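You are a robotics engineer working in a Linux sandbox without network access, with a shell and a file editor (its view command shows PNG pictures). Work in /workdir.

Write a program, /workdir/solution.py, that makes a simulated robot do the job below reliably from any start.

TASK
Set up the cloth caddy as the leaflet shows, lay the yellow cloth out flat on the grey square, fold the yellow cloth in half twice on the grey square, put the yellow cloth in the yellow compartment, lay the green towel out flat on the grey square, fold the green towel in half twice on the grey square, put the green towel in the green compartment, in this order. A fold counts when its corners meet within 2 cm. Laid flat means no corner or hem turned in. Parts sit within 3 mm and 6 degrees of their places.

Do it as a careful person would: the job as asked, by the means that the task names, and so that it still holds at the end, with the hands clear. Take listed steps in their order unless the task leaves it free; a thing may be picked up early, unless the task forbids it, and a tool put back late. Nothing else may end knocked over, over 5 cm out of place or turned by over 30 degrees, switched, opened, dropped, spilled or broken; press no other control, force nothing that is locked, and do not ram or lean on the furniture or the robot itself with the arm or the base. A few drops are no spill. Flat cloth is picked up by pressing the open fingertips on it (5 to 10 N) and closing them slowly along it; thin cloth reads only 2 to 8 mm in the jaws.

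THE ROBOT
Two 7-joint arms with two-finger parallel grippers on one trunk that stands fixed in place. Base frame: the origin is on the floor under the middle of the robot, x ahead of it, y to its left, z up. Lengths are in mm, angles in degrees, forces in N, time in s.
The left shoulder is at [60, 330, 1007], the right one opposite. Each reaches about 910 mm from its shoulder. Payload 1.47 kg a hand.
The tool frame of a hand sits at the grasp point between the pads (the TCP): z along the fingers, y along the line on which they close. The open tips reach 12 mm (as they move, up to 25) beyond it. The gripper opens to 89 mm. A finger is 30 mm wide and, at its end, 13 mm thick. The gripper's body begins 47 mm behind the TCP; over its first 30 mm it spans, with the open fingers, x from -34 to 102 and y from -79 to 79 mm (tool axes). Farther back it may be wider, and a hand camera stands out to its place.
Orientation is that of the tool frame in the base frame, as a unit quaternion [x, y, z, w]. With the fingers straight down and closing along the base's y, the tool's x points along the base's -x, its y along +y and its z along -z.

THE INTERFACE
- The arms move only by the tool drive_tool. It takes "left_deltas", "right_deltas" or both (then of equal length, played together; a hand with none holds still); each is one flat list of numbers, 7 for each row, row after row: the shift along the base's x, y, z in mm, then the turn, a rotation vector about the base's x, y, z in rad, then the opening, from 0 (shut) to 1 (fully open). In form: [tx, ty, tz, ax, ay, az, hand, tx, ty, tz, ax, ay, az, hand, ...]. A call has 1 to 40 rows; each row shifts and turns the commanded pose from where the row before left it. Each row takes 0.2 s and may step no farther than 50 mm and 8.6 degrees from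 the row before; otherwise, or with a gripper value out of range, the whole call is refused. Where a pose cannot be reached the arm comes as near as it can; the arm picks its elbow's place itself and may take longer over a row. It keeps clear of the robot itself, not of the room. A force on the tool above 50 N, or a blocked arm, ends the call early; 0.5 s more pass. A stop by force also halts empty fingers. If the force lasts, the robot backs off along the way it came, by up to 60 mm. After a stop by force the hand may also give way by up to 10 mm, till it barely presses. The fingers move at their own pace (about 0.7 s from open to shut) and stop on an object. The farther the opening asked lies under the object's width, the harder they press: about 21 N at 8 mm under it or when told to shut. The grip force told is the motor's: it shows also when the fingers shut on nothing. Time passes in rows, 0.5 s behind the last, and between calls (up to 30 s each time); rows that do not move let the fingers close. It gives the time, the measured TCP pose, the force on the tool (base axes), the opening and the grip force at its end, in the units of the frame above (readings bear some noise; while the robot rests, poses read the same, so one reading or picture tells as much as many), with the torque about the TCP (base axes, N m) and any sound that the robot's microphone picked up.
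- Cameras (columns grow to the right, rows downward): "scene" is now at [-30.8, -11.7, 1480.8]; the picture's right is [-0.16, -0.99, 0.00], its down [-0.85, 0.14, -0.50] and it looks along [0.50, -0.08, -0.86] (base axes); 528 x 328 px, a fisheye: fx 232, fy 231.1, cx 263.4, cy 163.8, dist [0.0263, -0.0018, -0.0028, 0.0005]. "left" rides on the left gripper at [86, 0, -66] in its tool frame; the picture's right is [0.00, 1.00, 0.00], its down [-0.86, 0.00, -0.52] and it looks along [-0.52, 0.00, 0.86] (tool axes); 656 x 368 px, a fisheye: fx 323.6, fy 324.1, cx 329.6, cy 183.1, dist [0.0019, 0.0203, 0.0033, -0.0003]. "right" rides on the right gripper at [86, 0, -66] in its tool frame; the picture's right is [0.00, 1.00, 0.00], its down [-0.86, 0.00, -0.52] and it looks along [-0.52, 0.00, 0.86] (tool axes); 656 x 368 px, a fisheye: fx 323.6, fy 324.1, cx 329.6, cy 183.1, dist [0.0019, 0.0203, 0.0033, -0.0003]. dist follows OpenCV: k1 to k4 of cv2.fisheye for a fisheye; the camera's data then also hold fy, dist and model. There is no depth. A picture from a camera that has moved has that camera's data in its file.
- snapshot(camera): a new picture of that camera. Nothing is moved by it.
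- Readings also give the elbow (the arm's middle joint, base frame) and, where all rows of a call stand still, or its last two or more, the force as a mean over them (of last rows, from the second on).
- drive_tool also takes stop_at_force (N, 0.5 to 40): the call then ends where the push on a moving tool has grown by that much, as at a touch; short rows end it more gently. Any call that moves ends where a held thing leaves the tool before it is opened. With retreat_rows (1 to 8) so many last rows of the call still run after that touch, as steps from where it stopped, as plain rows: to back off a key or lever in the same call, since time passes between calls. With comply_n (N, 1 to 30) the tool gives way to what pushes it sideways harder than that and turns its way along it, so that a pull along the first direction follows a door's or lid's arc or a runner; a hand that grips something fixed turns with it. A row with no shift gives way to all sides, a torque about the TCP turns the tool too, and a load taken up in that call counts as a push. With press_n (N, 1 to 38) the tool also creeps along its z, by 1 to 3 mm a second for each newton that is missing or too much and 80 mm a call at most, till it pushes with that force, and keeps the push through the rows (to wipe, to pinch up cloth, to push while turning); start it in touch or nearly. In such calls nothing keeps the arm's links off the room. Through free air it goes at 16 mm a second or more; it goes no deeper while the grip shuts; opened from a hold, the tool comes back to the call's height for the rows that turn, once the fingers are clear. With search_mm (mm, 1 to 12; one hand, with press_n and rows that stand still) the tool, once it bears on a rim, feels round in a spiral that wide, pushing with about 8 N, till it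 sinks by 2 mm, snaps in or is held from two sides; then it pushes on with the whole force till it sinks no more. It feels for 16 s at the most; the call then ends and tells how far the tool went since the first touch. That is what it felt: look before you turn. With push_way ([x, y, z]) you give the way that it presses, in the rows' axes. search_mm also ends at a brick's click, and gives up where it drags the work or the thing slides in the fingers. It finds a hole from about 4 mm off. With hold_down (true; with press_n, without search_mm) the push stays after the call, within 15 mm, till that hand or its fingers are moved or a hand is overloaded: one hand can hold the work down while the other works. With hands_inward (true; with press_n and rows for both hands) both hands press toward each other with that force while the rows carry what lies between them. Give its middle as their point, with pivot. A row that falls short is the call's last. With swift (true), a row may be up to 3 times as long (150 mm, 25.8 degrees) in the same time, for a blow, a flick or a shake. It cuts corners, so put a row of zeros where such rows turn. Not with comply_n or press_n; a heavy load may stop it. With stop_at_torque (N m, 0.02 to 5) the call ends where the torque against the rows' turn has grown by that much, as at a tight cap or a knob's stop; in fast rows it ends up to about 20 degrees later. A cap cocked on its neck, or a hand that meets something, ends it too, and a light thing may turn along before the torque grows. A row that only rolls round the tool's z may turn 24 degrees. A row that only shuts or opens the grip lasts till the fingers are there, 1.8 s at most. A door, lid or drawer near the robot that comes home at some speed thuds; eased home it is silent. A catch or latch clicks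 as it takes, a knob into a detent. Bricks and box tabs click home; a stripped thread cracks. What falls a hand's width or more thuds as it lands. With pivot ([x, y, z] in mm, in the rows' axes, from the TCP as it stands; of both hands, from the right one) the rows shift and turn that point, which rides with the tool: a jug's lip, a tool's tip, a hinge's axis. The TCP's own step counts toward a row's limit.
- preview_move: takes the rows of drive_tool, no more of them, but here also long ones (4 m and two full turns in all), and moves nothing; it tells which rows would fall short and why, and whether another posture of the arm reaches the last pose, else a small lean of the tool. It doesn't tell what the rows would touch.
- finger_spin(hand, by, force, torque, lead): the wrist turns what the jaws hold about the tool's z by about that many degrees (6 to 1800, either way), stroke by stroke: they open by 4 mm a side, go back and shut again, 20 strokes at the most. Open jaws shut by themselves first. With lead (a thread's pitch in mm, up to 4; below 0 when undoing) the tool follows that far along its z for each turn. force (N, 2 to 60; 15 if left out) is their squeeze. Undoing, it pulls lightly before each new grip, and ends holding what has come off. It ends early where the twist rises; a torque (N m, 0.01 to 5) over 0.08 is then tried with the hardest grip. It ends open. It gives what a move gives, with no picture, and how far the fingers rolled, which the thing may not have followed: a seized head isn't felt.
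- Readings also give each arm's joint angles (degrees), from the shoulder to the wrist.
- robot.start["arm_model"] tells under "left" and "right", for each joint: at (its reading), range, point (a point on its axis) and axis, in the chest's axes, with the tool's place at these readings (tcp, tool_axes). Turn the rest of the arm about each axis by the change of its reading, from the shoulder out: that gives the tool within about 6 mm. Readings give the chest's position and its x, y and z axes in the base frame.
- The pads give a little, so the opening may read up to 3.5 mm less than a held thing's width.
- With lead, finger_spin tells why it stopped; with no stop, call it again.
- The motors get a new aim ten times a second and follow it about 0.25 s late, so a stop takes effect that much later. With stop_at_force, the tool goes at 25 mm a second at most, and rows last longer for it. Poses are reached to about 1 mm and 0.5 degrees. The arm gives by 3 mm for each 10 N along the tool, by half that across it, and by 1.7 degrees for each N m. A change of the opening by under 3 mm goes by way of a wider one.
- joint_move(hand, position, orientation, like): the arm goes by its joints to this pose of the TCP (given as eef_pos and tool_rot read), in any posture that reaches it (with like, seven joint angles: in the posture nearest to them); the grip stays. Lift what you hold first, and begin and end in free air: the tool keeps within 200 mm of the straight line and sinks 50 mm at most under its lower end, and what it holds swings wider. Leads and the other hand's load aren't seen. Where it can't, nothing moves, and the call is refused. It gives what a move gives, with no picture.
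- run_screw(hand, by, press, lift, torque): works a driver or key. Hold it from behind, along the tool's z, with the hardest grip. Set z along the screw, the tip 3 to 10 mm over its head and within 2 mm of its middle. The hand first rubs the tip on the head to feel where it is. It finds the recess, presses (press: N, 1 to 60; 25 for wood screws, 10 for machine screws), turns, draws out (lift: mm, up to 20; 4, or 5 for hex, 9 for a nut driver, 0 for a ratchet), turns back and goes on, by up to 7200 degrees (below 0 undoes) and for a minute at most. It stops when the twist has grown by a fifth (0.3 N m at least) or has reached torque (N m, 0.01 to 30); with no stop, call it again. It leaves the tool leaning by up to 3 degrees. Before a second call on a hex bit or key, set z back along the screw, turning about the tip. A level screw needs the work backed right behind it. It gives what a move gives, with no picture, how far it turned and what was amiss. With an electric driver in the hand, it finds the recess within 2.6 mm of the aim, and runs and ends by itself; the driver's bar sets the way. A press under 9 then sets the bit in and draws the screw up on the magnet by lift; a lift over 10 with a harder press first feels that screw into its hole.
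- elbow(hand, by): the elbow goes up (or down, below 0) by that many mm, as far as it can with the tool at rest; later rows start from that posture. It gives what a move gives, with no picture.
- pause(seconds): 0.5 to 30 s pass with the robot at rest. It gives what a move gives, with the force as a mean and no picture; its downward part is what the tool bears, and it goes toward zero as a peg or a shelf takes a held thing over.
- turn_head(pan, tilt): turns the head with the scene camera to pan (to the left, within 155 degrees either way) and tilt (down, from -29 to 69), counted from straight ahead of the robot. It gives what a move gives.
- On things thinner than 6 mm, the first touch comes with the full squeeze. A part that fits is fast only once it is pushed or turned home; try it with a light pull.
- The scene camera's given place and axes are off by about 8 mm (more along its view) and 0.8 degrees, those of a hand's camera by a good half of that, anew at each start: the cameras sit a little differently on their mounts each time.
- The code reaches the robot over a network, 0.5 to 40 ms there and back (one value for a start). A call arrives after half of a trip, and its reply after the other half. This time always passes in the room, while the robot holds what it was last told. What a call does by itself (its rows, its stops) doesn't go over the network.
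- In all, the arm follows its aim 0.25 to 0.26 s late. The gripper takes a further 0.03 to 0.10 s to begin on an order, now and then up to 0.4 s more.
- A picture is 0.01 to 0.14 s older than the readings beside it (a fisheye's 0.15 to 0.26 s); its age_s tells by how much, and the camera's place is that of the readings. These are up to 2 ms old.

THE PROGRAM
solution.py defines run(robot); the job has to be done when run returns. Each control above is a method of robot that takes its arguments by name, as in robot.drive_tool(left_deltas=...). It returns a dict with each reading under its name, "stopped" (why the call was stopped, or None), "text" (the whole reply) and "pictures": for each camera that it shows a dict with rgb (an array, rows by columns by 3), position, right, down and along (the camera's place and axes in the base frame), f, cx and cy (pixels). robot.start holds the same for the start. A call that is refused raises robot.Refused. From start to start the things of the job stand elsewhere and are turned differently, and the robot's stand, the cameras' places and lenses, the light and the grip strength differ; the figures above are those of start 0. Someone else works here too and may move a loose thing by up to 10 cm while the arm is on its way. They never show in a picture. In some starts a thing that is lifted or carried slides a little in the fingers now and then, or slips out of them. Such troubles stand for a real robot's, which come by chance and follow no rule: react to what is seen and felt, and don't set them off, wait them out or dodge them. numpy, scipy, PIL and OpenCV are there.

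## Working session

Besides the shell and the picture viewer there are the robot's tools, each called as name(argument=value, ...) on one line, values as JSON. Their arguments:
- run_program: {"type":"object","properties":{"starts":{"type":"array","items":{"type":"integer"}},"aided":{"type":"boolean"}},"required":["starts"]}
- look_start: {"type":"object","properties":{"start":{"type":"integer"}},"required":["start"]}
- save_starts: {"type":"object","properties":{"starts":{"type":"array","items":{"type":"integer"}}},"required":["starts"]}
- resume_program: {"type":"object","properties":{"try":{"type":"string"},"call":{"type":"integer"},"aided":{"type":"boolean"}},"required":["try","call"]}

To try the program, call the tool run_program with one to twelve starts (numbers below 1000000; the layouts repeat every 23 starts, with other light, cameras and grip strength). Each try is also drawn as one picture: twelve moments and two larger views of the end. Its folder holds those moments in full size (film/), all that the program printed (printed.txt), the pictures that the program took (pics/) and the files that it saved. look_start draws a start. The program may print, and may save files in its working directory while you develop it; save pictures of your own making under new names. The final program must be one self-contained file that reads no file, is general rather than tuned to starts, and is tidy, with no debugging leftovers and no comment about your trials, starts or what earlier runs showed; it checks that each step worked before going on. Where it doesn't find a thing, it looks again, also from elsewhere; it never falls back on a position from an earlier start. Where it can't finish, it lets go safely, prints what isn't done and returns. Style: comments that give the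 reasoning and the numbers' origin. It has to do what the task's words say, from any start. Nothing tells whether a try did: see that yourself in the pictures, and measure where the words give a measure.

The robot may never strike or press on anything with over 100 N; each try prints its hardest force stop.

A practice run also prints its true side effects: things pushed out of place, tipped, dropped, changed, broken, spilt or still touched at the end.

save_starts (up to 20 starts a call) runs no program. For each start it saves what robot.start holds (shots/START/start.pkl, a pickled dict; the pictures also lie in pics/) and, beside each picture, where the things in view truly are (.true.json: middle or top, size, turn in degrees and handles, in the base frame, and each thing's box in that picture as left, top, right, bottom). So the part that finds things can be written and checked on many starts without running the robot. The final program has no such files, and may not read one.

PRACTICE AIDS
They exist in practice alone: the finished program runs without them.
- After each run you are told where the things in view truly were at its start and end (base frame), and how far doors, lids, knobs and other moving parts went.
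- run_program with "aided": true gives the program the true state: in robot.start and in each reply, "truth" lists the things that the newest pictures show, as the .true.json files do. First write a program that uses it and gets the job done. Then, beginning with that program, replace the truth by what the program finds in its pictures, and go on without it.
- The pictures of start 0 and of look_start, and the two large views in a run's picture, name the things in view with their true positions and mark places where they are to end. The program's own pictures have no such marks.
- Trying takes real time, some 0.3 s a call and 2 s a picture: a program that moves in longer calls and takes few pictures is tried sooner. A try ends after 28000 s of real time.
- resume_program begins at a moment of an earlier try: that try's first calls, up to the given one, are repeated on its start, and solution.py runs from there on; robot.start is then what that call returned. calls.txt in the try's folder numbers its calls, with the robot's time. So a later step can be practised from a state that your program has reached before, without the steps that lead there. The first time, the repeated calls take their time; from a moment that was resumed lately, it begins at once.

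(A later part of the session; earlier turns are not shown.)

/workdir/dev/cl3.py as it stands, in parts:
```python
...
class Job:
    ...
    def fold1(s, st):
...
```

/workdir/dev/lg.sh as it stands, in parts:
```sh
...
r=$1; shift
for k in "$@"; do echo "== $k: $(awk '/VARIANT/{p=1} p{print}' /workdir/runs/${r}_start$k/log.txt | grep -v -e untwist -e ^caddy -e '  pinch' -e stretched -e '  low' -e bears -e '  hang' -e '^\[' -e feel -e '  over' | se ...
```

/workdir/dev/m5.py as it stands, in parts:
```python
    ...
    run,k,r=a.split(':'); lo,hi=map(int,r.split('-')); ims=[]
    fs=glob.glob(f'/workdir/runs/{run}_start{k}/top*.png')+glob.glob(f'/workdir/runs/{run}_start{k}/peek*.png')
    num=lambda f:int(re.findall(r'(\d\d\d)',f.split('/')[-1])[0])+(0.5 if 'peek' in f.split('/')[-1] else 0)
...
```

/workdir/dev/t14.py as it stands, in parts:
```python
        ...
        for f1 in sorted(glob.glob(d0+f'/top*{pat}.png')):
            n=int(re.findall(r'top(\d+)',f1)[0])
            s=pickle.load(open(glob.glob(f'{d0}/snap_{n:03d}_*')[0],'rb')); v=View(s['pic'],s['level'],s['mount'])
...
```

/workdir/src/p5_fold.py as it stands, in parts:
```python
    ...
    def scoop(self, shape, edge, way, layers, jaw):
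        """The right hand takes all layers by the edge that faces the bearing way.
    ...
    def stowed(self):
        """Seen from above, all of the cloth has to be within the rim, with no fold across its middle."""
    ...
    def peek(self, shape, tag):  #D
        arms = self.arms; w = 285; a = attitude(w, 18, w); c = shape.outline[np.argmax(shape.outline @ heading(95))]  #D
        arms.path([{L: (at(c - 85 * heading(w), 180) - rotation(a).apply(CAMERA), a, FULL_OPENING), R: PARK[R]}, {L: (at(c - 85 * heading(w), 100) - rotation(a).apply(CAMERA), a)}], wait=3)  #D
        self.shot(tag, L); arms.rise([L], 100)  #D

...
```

View /workdir/dev/t.png

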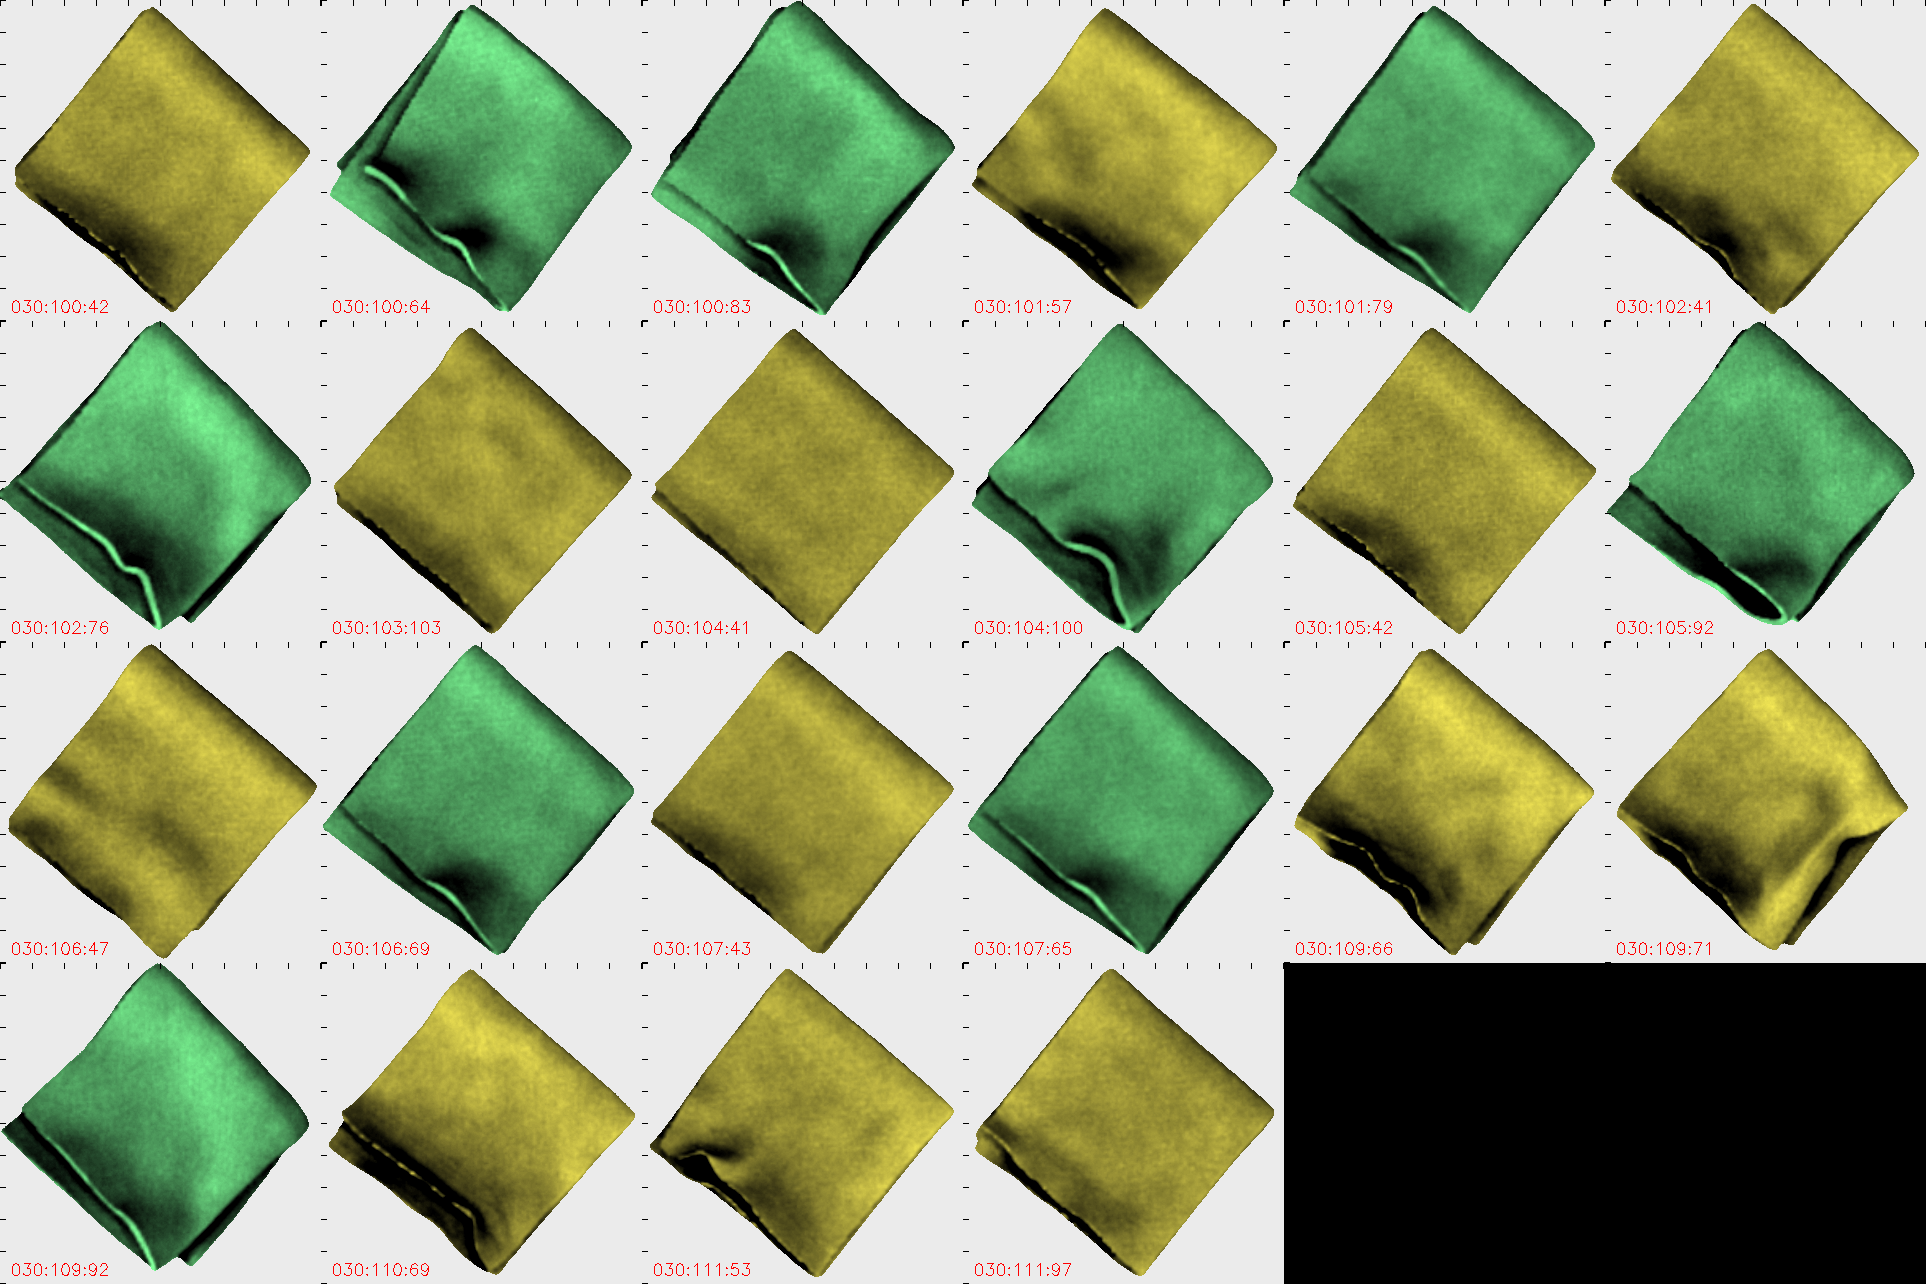

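View /workdir/dev/m.png

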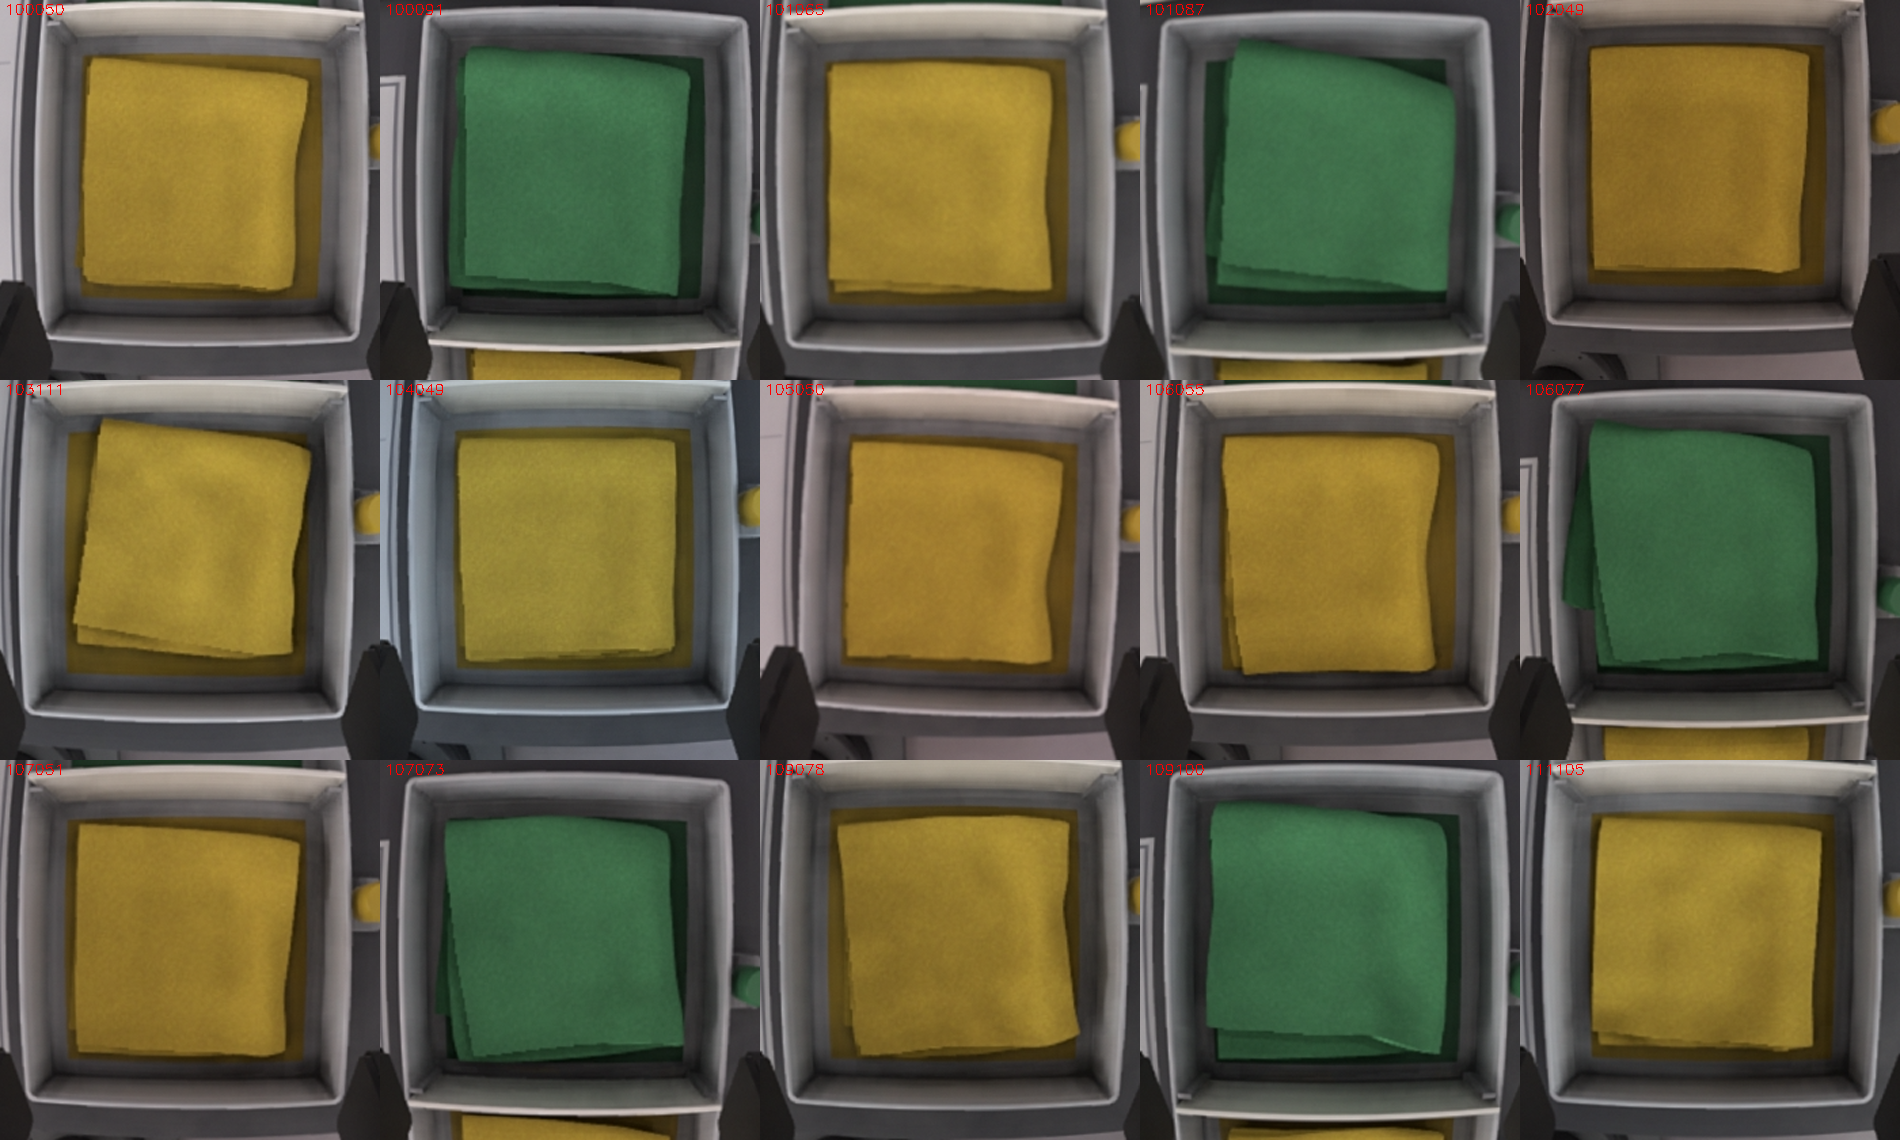

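```bash
cd /workdir; python3 - <<'E'
import cv2,glob,numpy as np,re
rows=[]
for k,lo,hi in ((100,83,92),(101,79,88),(106,69,78),(107,65,74),(109,92,101),(104,41,50)):
    fs=[f for f in sorted(glob.glob(f'runs/030_start{k}/peek*.png')) if lo<=int(re.findall(r'peek(\d+)',f)[0])<=hi and 'stowed' not in f]
    ims=[]
    for f in fs[:5]:
        im=cv2.imread(f)
        im=im[40:,164:492] if 'scene' not in f else im[40:240,200:400]
        im=cv2.resize(im,(320,320),interpolation=cv2.INTER_CUBIC); cv2.putText(im,f'{k}:'+f.split('peek')[1][:-4],(4,14),0,0.5,(0,0,255),1); ims.append(im)
    rows.append(np.hstack(ims))
cv2.imwrite('dev/m.png',np.vstack(rows))
E
```

```text
(no output)
```

View /workdir/dev/m.png

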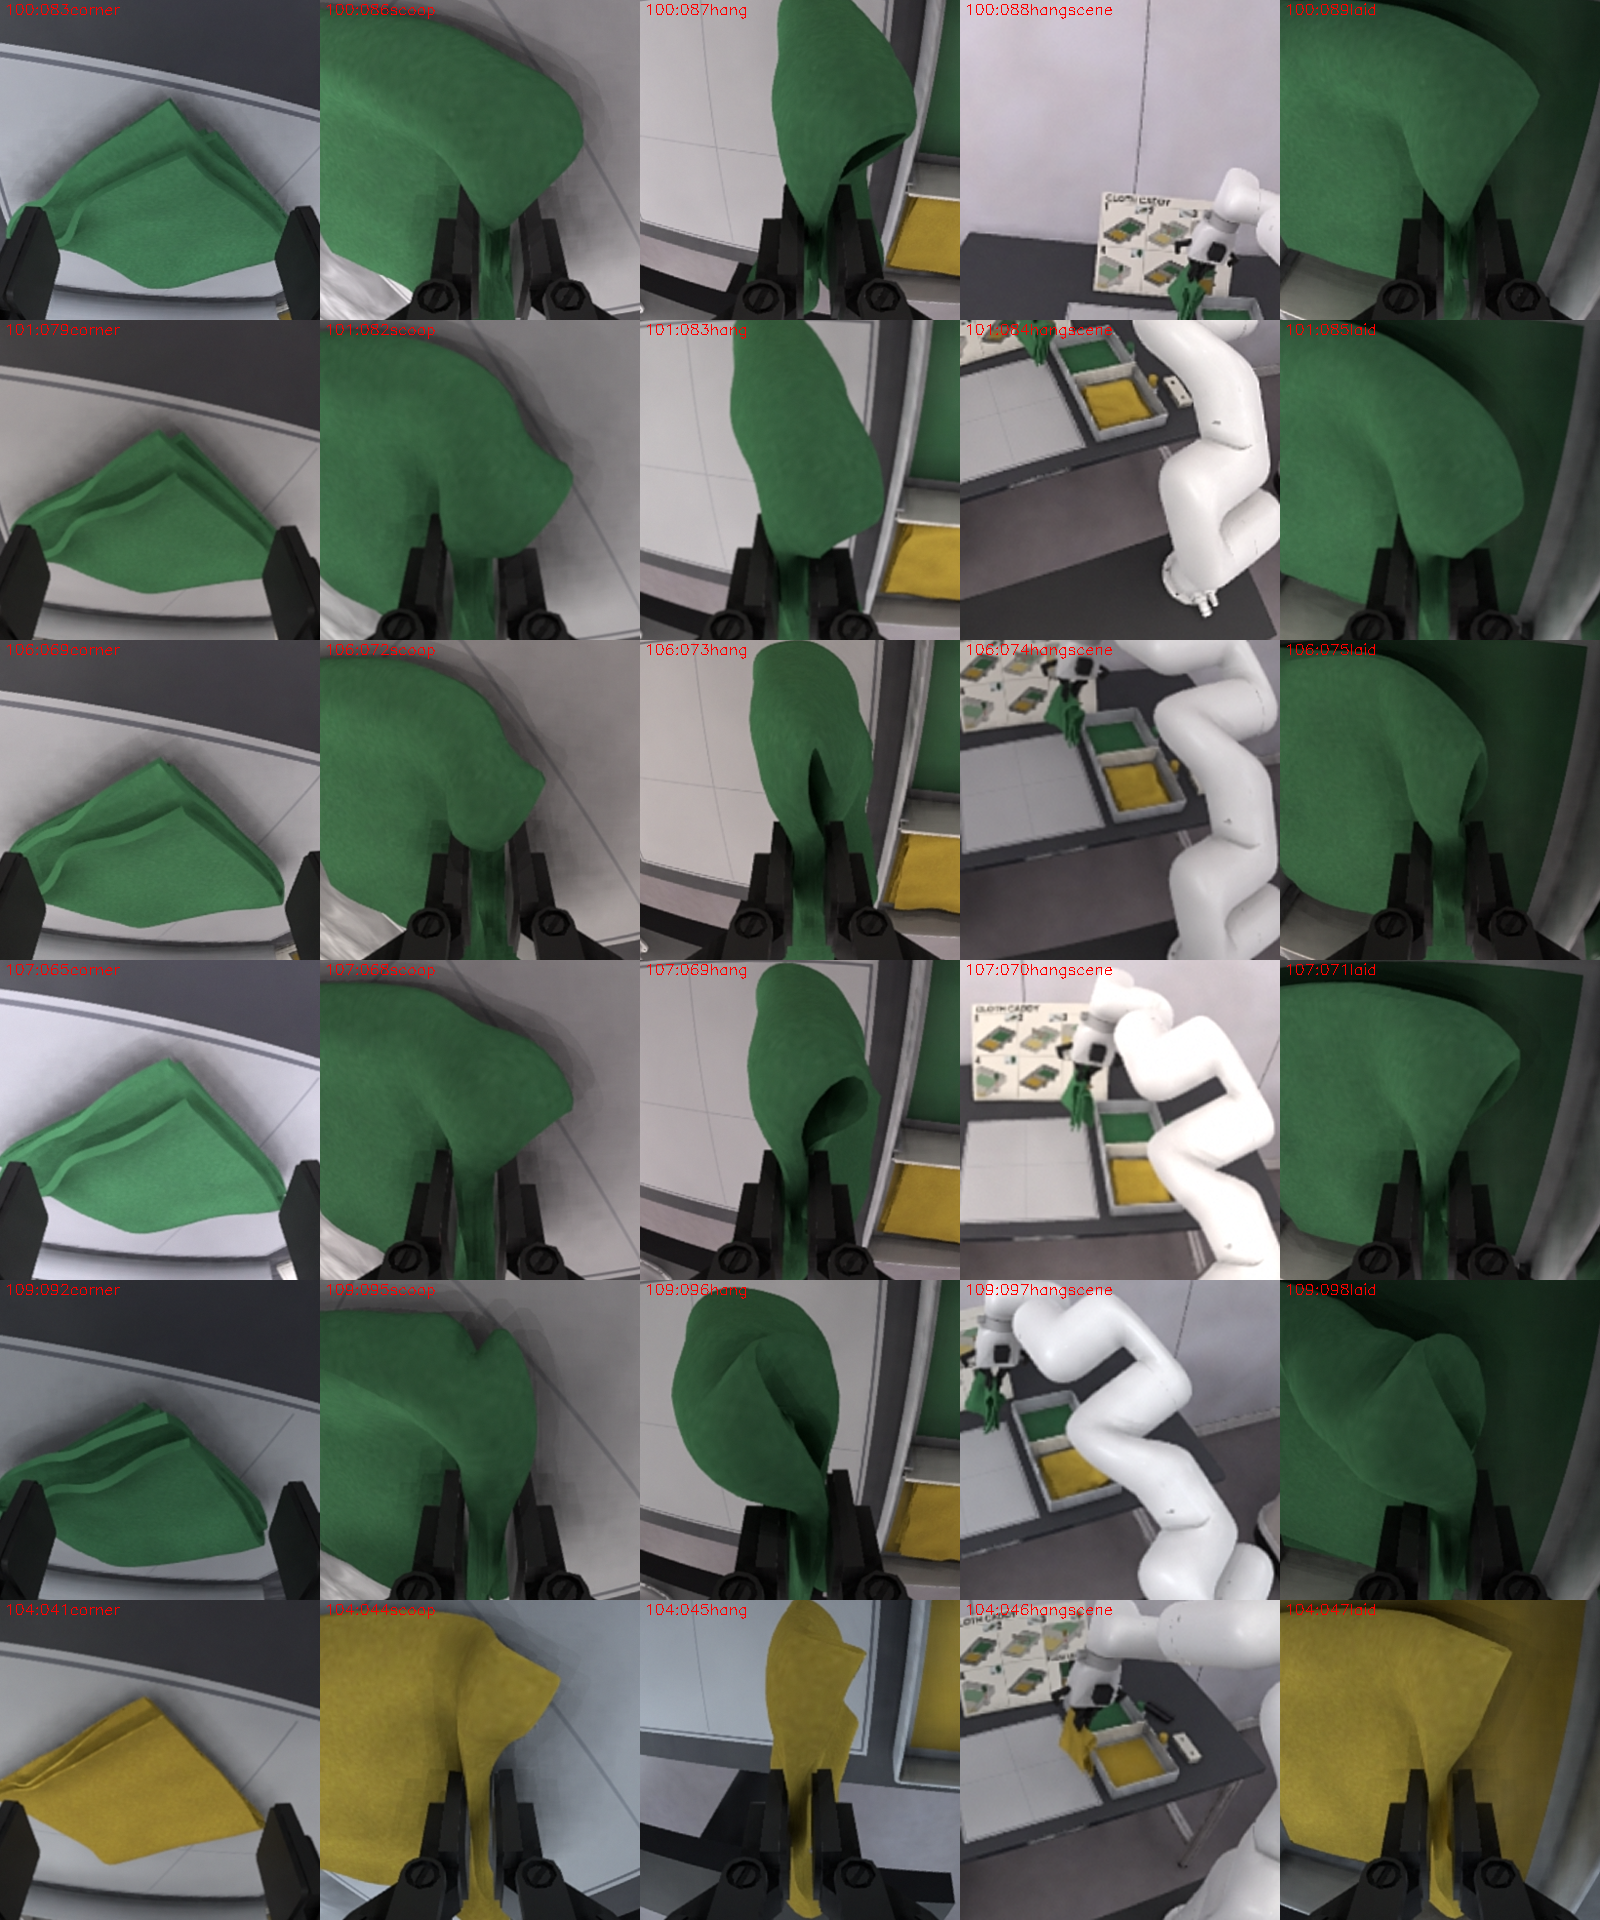

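```bash
cd /workdir; python3 - <<'E'
import cv2,glob,numpy as np,re
ims=[]
for k in range(12):
    log=open(f'runs/027_start{k}/log.txt').read()
    fs=sorted(glob.glob(f'runs/027_start{k}/peek*stowed.png'))
    sc=re.findall(r'bears ([\d.]+).*\n(?:.*bears.*\n)*  scoop (\d+) open ([\d.]+) ([\d.]+)',log)
    for f in fs:
        im=cv2.imread(f); c=im[170:200,310:340].mean((0,1))
        if c[2]>c[1]*0.9: continue
        im=cv2.resize(im[43:323,188:468],(380,380),interpolation=cv2.INTER_CUBIC); cv2.putText(im,f'{k} {sc[-1]}',(4,14),0,0.5,(0,0,255),1); ims.append(im)
while len(ims)%5: ims.append(ims[0]*0)
cv2.imwrite('dev/m.png',np.vstack([np.hstack(ims[i:i+5]) for i in range(0,len(ims),5)]))
E
cat src/x_stow.py | head -60
```

```text
    def scoop(self, hand, edge, u, a, jaw, h=1.5, force=9, gap=4, pics=False):
        """The far finger holds the pack down while the near one, on the table, pushes the spine up against it."""
        arms = self.arms; step_h = h * self.thick; axis = at(vec(u[1], -u[0]), 0)
        fixed = at(edge + (jaw - gap) * u, step_h + 15 * np.sin(np.radians(norm(a[1:]))))

        def pose(w, up=0):
            return {hand: (*swung(tips_at(fixed + up * UP - w / 2 * at(u, 0), a), fixed + up * UP, axis, np.degrees(step_h / (w + 13))), w)}

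        arms.path([pose(jaw, 80), pose(jaw, 3 * self.thick + 9)])
        arms.move(hand, *pose(jaw, -12)[hand], stop_at_force=3)
        arms.press(hand, force, 3)
        dz = arms.p[hand][2] - pose(jaw)[hand][0][2]
        arms.path([pose(w, dz) for w in np.linspace(jaw, 4 * self.thick, 7)[1:]] + [{hand: (None, None, 0)}], wait=1, press_n=force, push_way=[0, 0, -1])
        o = arms.opening(hand)
        if pics: arms.view(hand)
        arms.lift_off([hand], 10, force)
        log('  scoop', hand, jaw, 'dz', dz, 'open', o, arms.opening(hand), 'shot', arms.shots)
        return arms.holds(hand)

    def carry(self, shape, centre, floor, two, jaw, **kw):
        arms = self.arms; q = shape.quad; u = unit(q[0] + q[1] - q[2] - q[3]); v = vec(-u[1], u[0]); across = bearing(v); c = q.mean(0)
        r = CLOTH / 2 - jaw / 2; far = centre[0] + 76
        if two:
            edges = {hand: shape.edge(c + SIDE[hand] * 43 * v, -u) for hand in BOTH}
            above = {hand: self.hover(edges[hand] + (jaw / 2 - 4) * u, facing(hand, across), jaw) for hand in BOTH}
            arms.path([{hand: (p + vec(0, 100 * SIDE[hand], 60), a, w) for hand, (p, a, w) in above.items()}, above])
            if not all(self.scoop(hand, edges[hand], u, facing(hand, across), jaw, pics=hand == L, **kw) for hand in BOTH): return False
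            hands = BOTH; width = norm(arms.p[L] - arms.p[R]); here = (arms.p[L] + arms.p[R])[:2] / 2
            def pose(x, y, z, lean=12):
                out = side_by_side(vec(x, y, z), width, 90, lean)
                out[L] = (out[L][0], out[L][1] + attitude(0, np.clip((-y - 250) / 15, 0, 10), -90))
                return {hand: tips_at(*out[hand]) for hand in BOTH}
        else:
            arms.path([{L: PARK[L]}])
            yaw = easy_yaw(R, c, across, 180)
            if not self.scoop(R, shape.edge(c, -u), u, attitude(yaw), jaw, pics=True, **kw): return False
            hands = [R]; here = arms.p[R][:2]
            def pose(x, y, z, lean=12): return {R: tips_at(vec(x, y, z), attitude(yaw - bearing(u), lean, 0))}
        arms.path([pose(here[0] + 25, here[1], 55), pose(here[0] + 70, here[1], r + 25), pose(here[0] + 70, here[1], r + 75, 20)], step=20)
        y = centre[1]
        arms.path([pose(far - 15, y, floor + r + 75, 30)], step=30, wait=3); arms.view('scene')
        if two: arms.view(L)
        log('  pack hang', [arms.opening(h) for h in hands], 'shot', arms.shots)
        arms.path([pose(far - 8, y, floor + r + 22, 30)], step=20)
        arms.path([pose(far - 25, y, floor + r - 5, 28), pose(far - 0.55 * r, y, floor + 0.62 * r, 20), pose(far - 0.85 * r, y, floor + 0.32 * r), pose(far - r + 6, y, floor + 3 * self.thick + 8)], step=20, wait=1)
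        arms.grip(hands, max(arms.opening(h) for h in hands) + 16)
        arms.rise(hands, 90, step=20)
        if two: self.part_hands()
        return True

    def peek(self, shape, tag):
        arms = self.arms; a = attitude(255, 18, 255); c = shape.quad[0]
        arms.path([{L: (at(c - 85 * heading(255), 180) - rotation(a).apply(CAMERA), a, FULL_OPENING), R: PARK[R]}, {L: (at(c - 85 * heading(255), 100) - rotation(a).apply(CAMERA), a)}], wait=3)
        cv2.imwrite(f'peek{arms.shots:03d}{tag}.png', arms.view(L).rgb[..., ::-1]); arms.rise([L], 100)
```

View /workdir/dev/m.png

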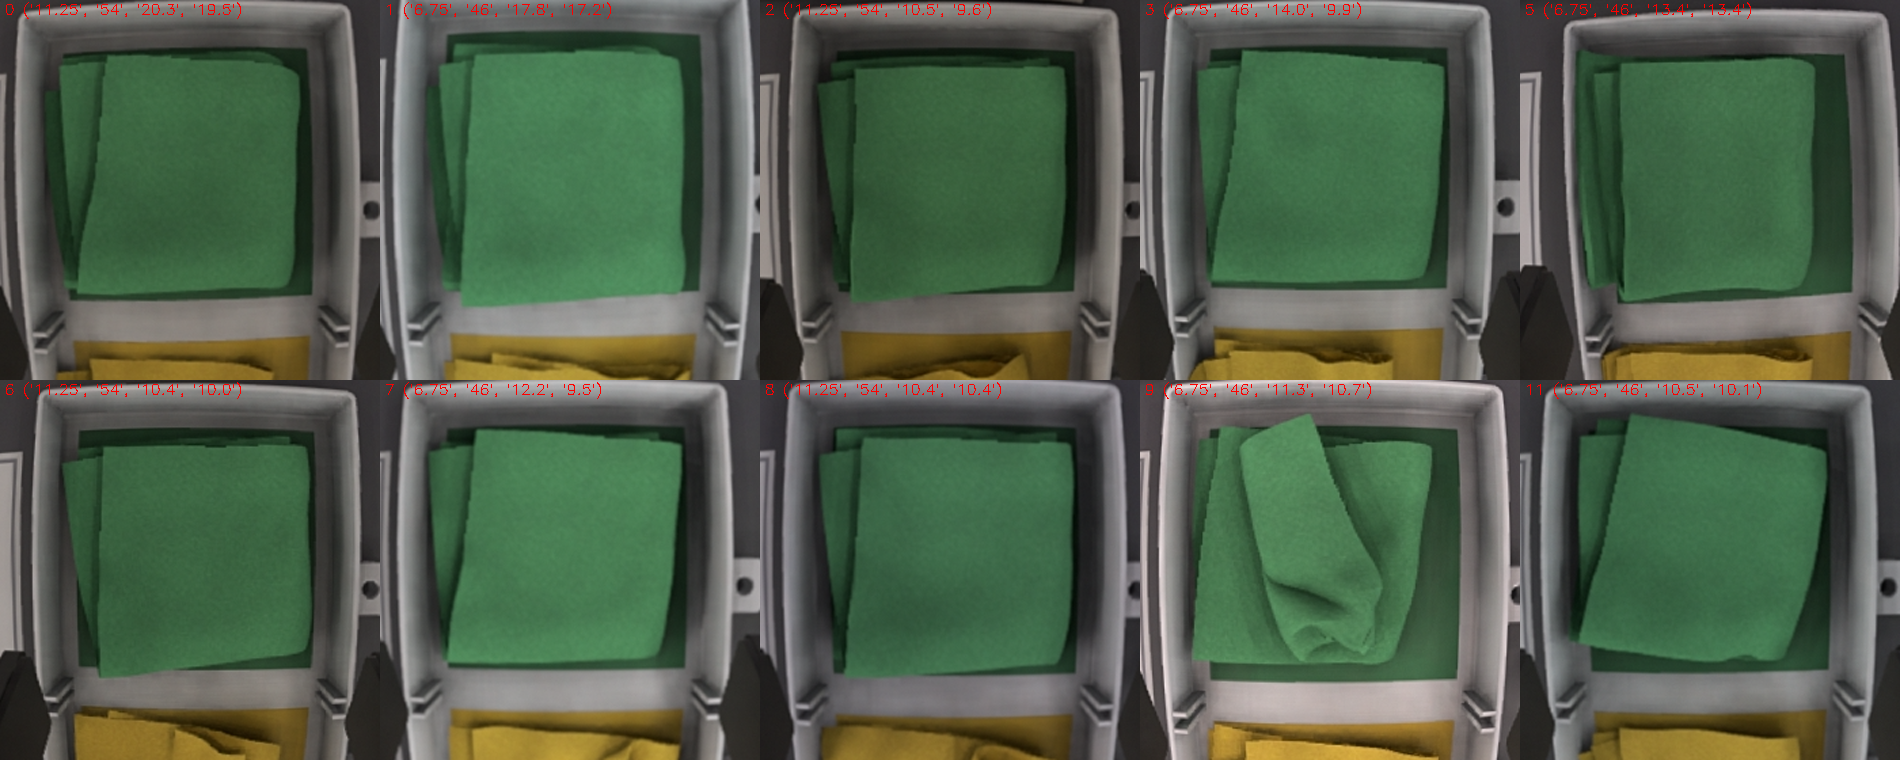

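```bash
cd /workdir; cat > dev/m6.py <<'E'
import cv2,glob,numpy as np,re,sys
S=int(sys.argv[1]); ims=[]
for a in sys.argv[2:]:
    run,k,r=a.split(':'); lo,hi=map(int,r.split('-'))
    for f in sorted(glob.glob(f'/workdir/runs/{run}_start{k}/top*.png')):
        if lo<=int(re.findall(r'top(\d+)',f)[0])<=hi:
            im=cv2.imread(f); c=im.shape[0]//2; im=cv2.resize(im[c-215:c+215,c-215:c+215],(S,S),interpolation=cv2.INTER_AREA); cv2.putText(im,f'{k}:'+f.split('top')[1][:-4],(4,14),0,0.5,(0,0,255),1); ims.append(im)
n=1970//S
while len(ims)%n: ims.append(ims[0]*0)
cv2.imwrite('/workdir/dev/m.png',np.vstack([np.hstack(ims[i:i+n]) for i in range(0,len(ims),n)]))
E
python3 dev/m6.py 280 030:103:28-96 030:111:53-90 030:110:72-104; for k in 103 111; do awk '/VARIANT/{p=1} p' runs/030_start$k/log.txt | grep -e pinch -e ^look -e stretched -e "  low" -e crowded -e STOP -e SHORT| sed -E 's/look ([0-9]+[_a-z0-9]*) t [0-9.]+ cover ([0-9.]+).*/\n\1:\2/; s/pinch ([a-z ]+) [0-9.]+ z.*open \[[^]]*\] (.*)/\1\2/' | tr '\n' ' ' | sed 's/  */ /g' | cut -c1-1900; echo; done
```

```text
 028:0.34 left[2.4] 031_d:0.27 left[2.3] 035_x:0.39 left[4.1] 038_t:0.39 left[5.6] 040_d:0.4 left[4.1] crowded 141.33 043_x:0.4 left[2.7] 045_t:0.36 left[7.7] 049_x:0.36 left[2.4] 052_d:0.25 left[4.4] 055_t:0.32 left[2.8] 057_d:0.31 left[4.1] crowded 103.37 061_x:0.39 left[2.7] 063_t:0.28 left[2.5] right[1.5] low 207.94 way -1 stretched 183.5 2.9 1.5 067_s:0.33 left[2.4] 070_x:0.33 left[3.5] 072_d:0.3 left[4.3] right[2.7] low 225.57 way 1 stretched 213.42 4.0 3.4 075_s:0.5 left[2.2] 078_x:0.36 left[5.0] 081_t:0.24 left[4.2] 083_d:0.23 left[5.1] right[3.5] low 207.45 way -1 stretched 202.3 5.1 3.5 087_s:0.47 left[3.2] right[2.3] low 168.65 way 1 stretched 147.3 2.5 2.3 090_x:0.79 left[2.6] right[2.3] way -1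 stretched 184.11 2.6 2.3 093_s:0.96 left[2.4] right[2.2] way 1 stretched 184.01 2.4 2.2 096_s:0.97 left right[2.4, 2.3] 098fold1:0.49 103fold2:0.25 113:0.36 

 027:0.36 left[2.8] 029_d:0.46 left[3.3] right[2.2] low 206.26 way -1 stretched 198.01 3.3 2.2 033_s:0.85 left[2.4] right[2.8] way 1 stretched 205.6 2.4 2.8 036_s:0.91 left[2.4] crowded 145.46 040_x:0.94 left[3.3] right[4.6] way -1 stretched 184.42 3.5 2.4 043_s:0.97 046_k:0.97 left right[2.2, 2.1] 048fold1:0.49 053fold2:0.25 left[2.1] 056_t:0.29 left[3.4] right[1.9] low 227.87 way 1 stretched 215.91 3.4 1.9 060_s:0.28 left[4.6] 063_x:0.3 left[2.6] 065_t:0.26 left[7.2] crowded 148.76 068_x:0.28 left[4.1] crowded 138.2 071_x:0.3 left[12.4] 073_d:0.3 left[6.1] 076_x:0.28 left[7.5] 079_x:0.27 left[2.8] 081_t:0.47 left[1.7] right[2.3] low 198.59 way -1 stretched 200.4 1.7 2.3 084_s:0.78 left[3.2] right[3.5] way -1 stretched 184.4 3.2 3.5 087_s:0.95 left[3.0] right[4.6] way 1 stretched 184.91 3.2 2.3 090_s:0.97 left right[2.8, 2.9] 092fold1:0.49 097fold2:0.25 107:0.35 
```

View /workdir/dev/m.png

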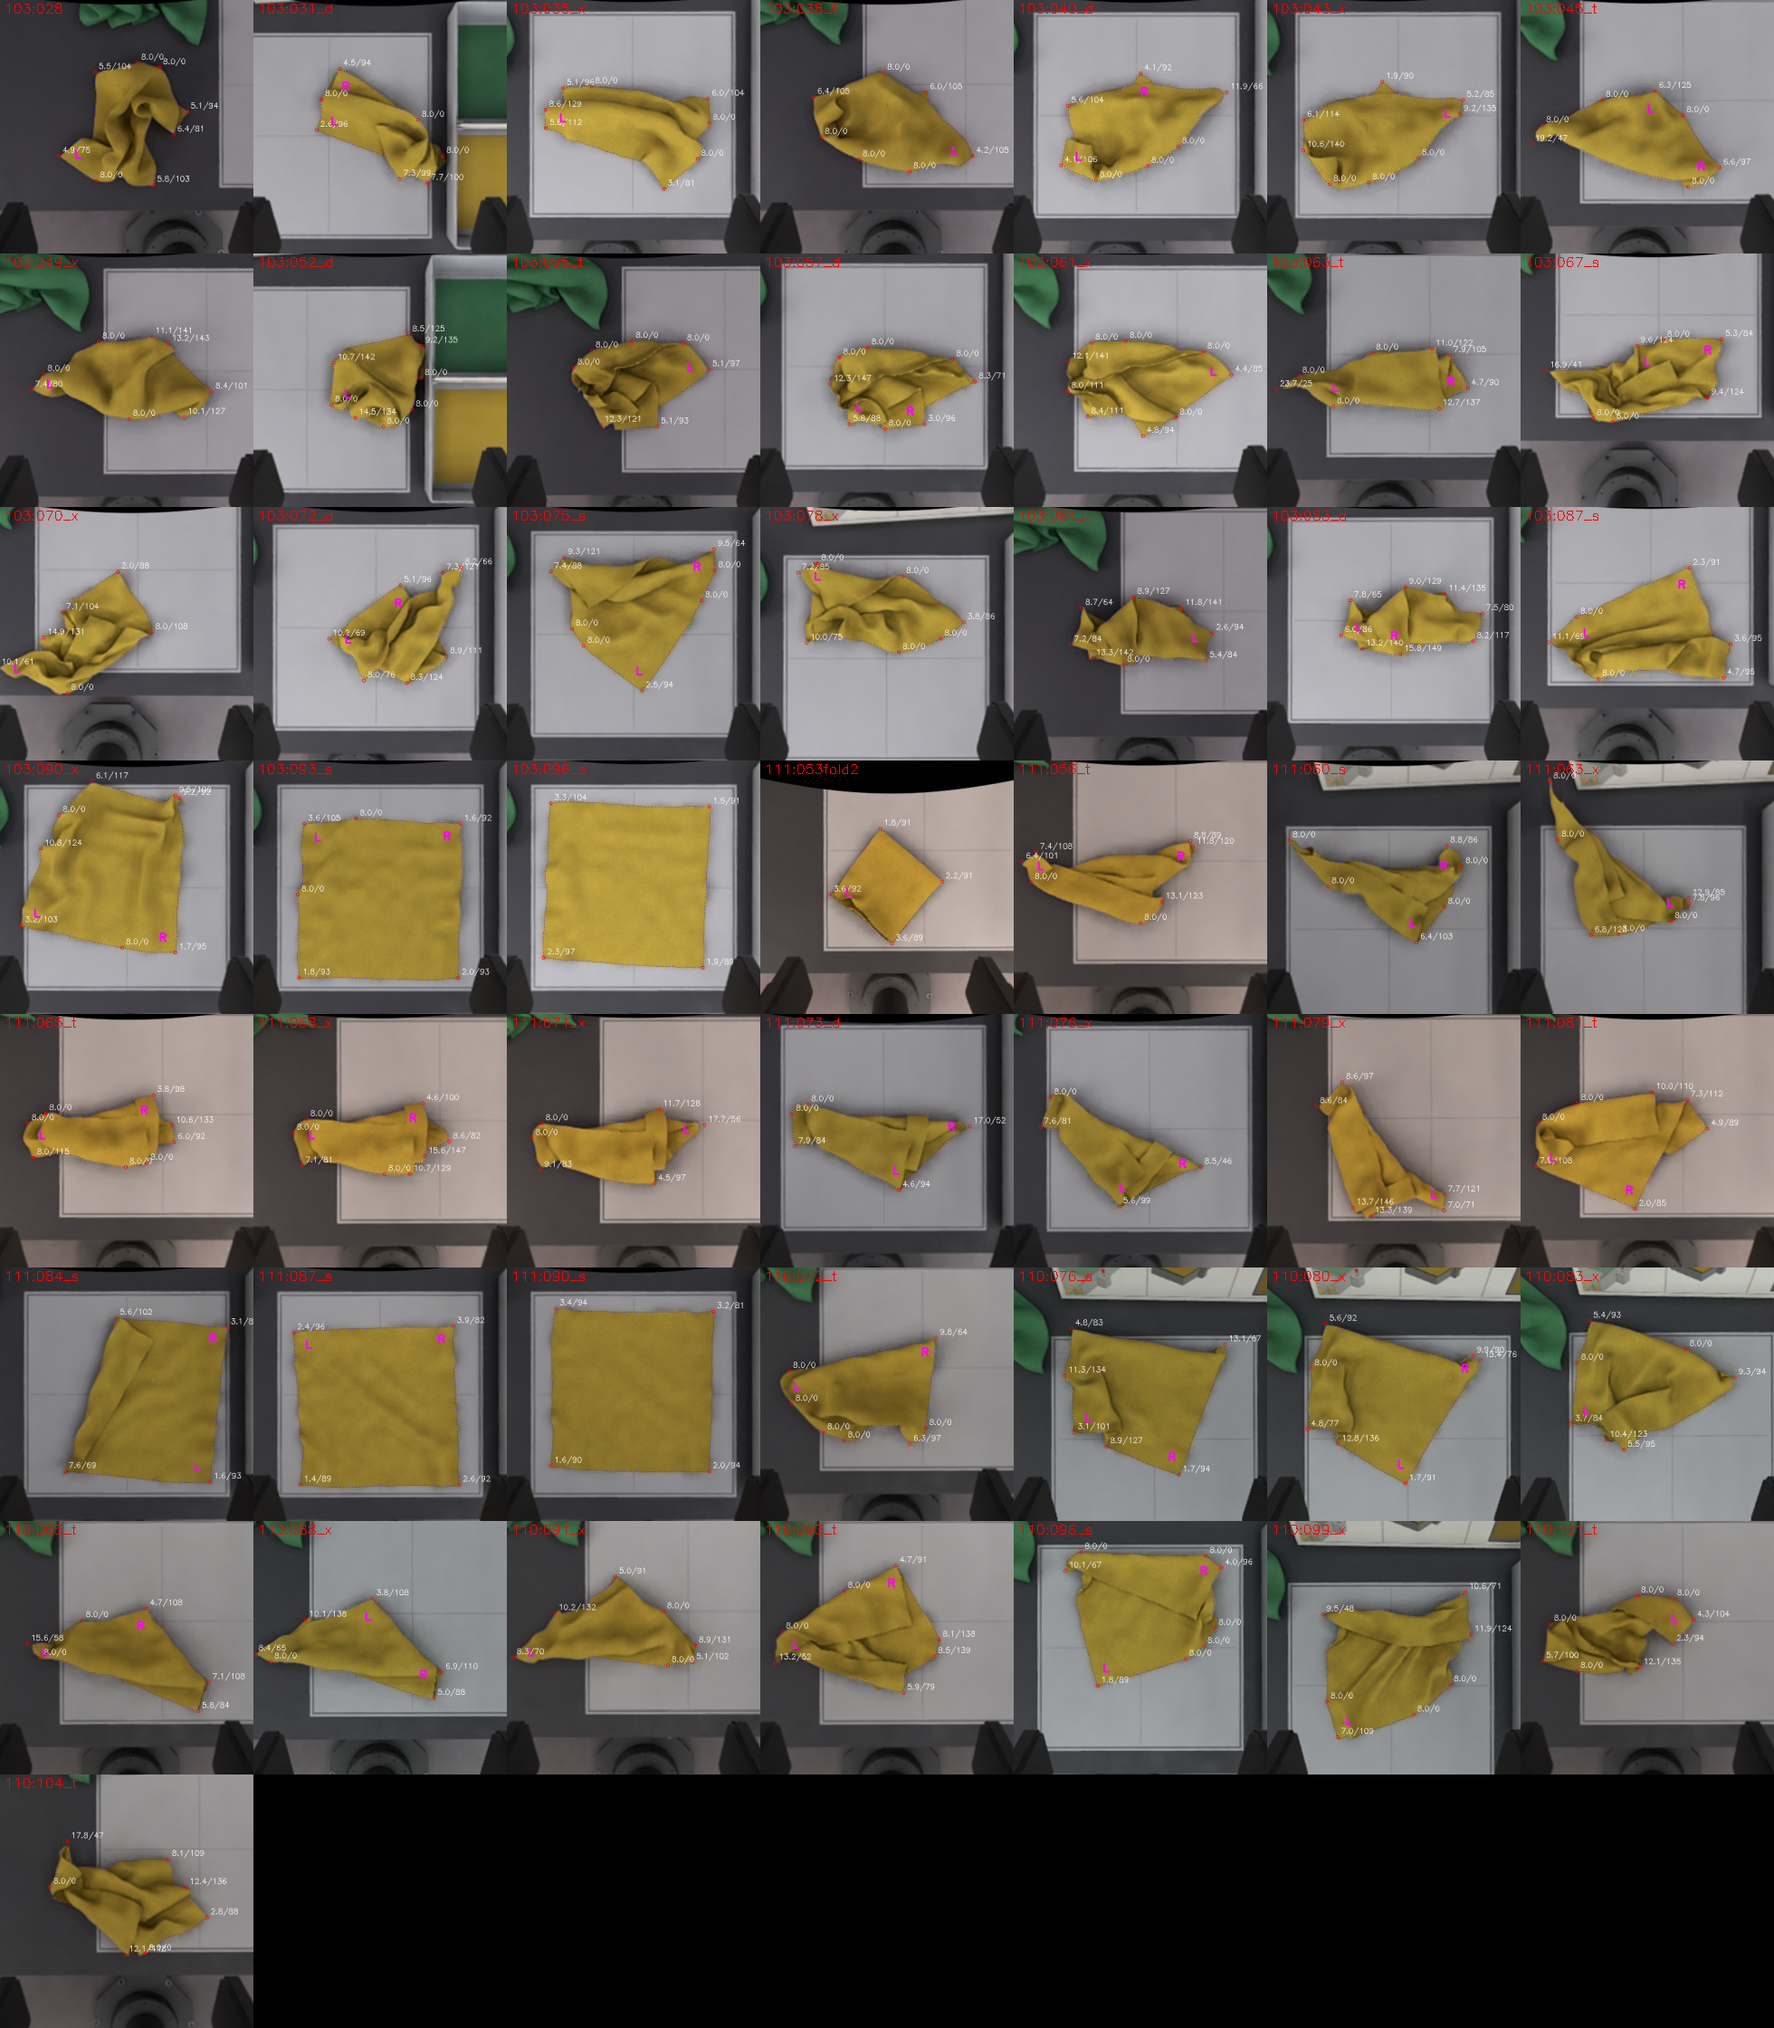

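```bash
cd /workdir; python3 - <<'E'
import cv2,glob,numpy as np,re
L=[(108,41),(109,36),(109,47),(110,50),(109,61),(110,64),(100,37),(107,38),(104,58),(104,81),(105,59),(105,84),(102,71),(109,87),(107,60),(101,74)]
ims=[]
for k,n in L:
    fs=[f'runs/030_start{k}/top{n:03d}fold1.png']+[f for f in sorted(glob.glob(f'runs/030_start{k}/peek*scoop.png')) if int(re.findall(r'peek(\d+)',f)[0])>=n][:1]+[f for f in sorted(glob.glob(f'runs/030_start{k}/top*.png')) if int(re.findall(r'top(\d+)',f)[0])>n][:1]
    for f in fs:
        im=cv2.imread(f)
        if 'top' in f:
            c=im.shape[0]//2; im=im[c-170:c+170,c-170:c+170].astype(np.float32); m=np.median(im[150:190,150:190],(0,1)); im=np.clip(m+(im-m)*2.5,0,255).astype(np.uint8)
        else: im=np.clip(im[60:368,174:482]*1.5,0,255).astype(np.uint8)
        im=cv2.resize(im,(320,320),interpolation=cv2.INTER_CUBIC); cv2.putText(im,f'{k}:'+f.split('/')[-1][:-4],(4,14),0,0.5,(0,0,255),1); ims.append(im)
cv2.imwrite('dev/m.png',np.vstack([np.hstack(ims[i:i+6]) for i in range(0,24,6)]))
cv2.imwrite('dev/t.png',np.vstack([np.hstack(ims[i:i+6]) for i in range(24,48,6)]))
E
```

```text
(no output)
```

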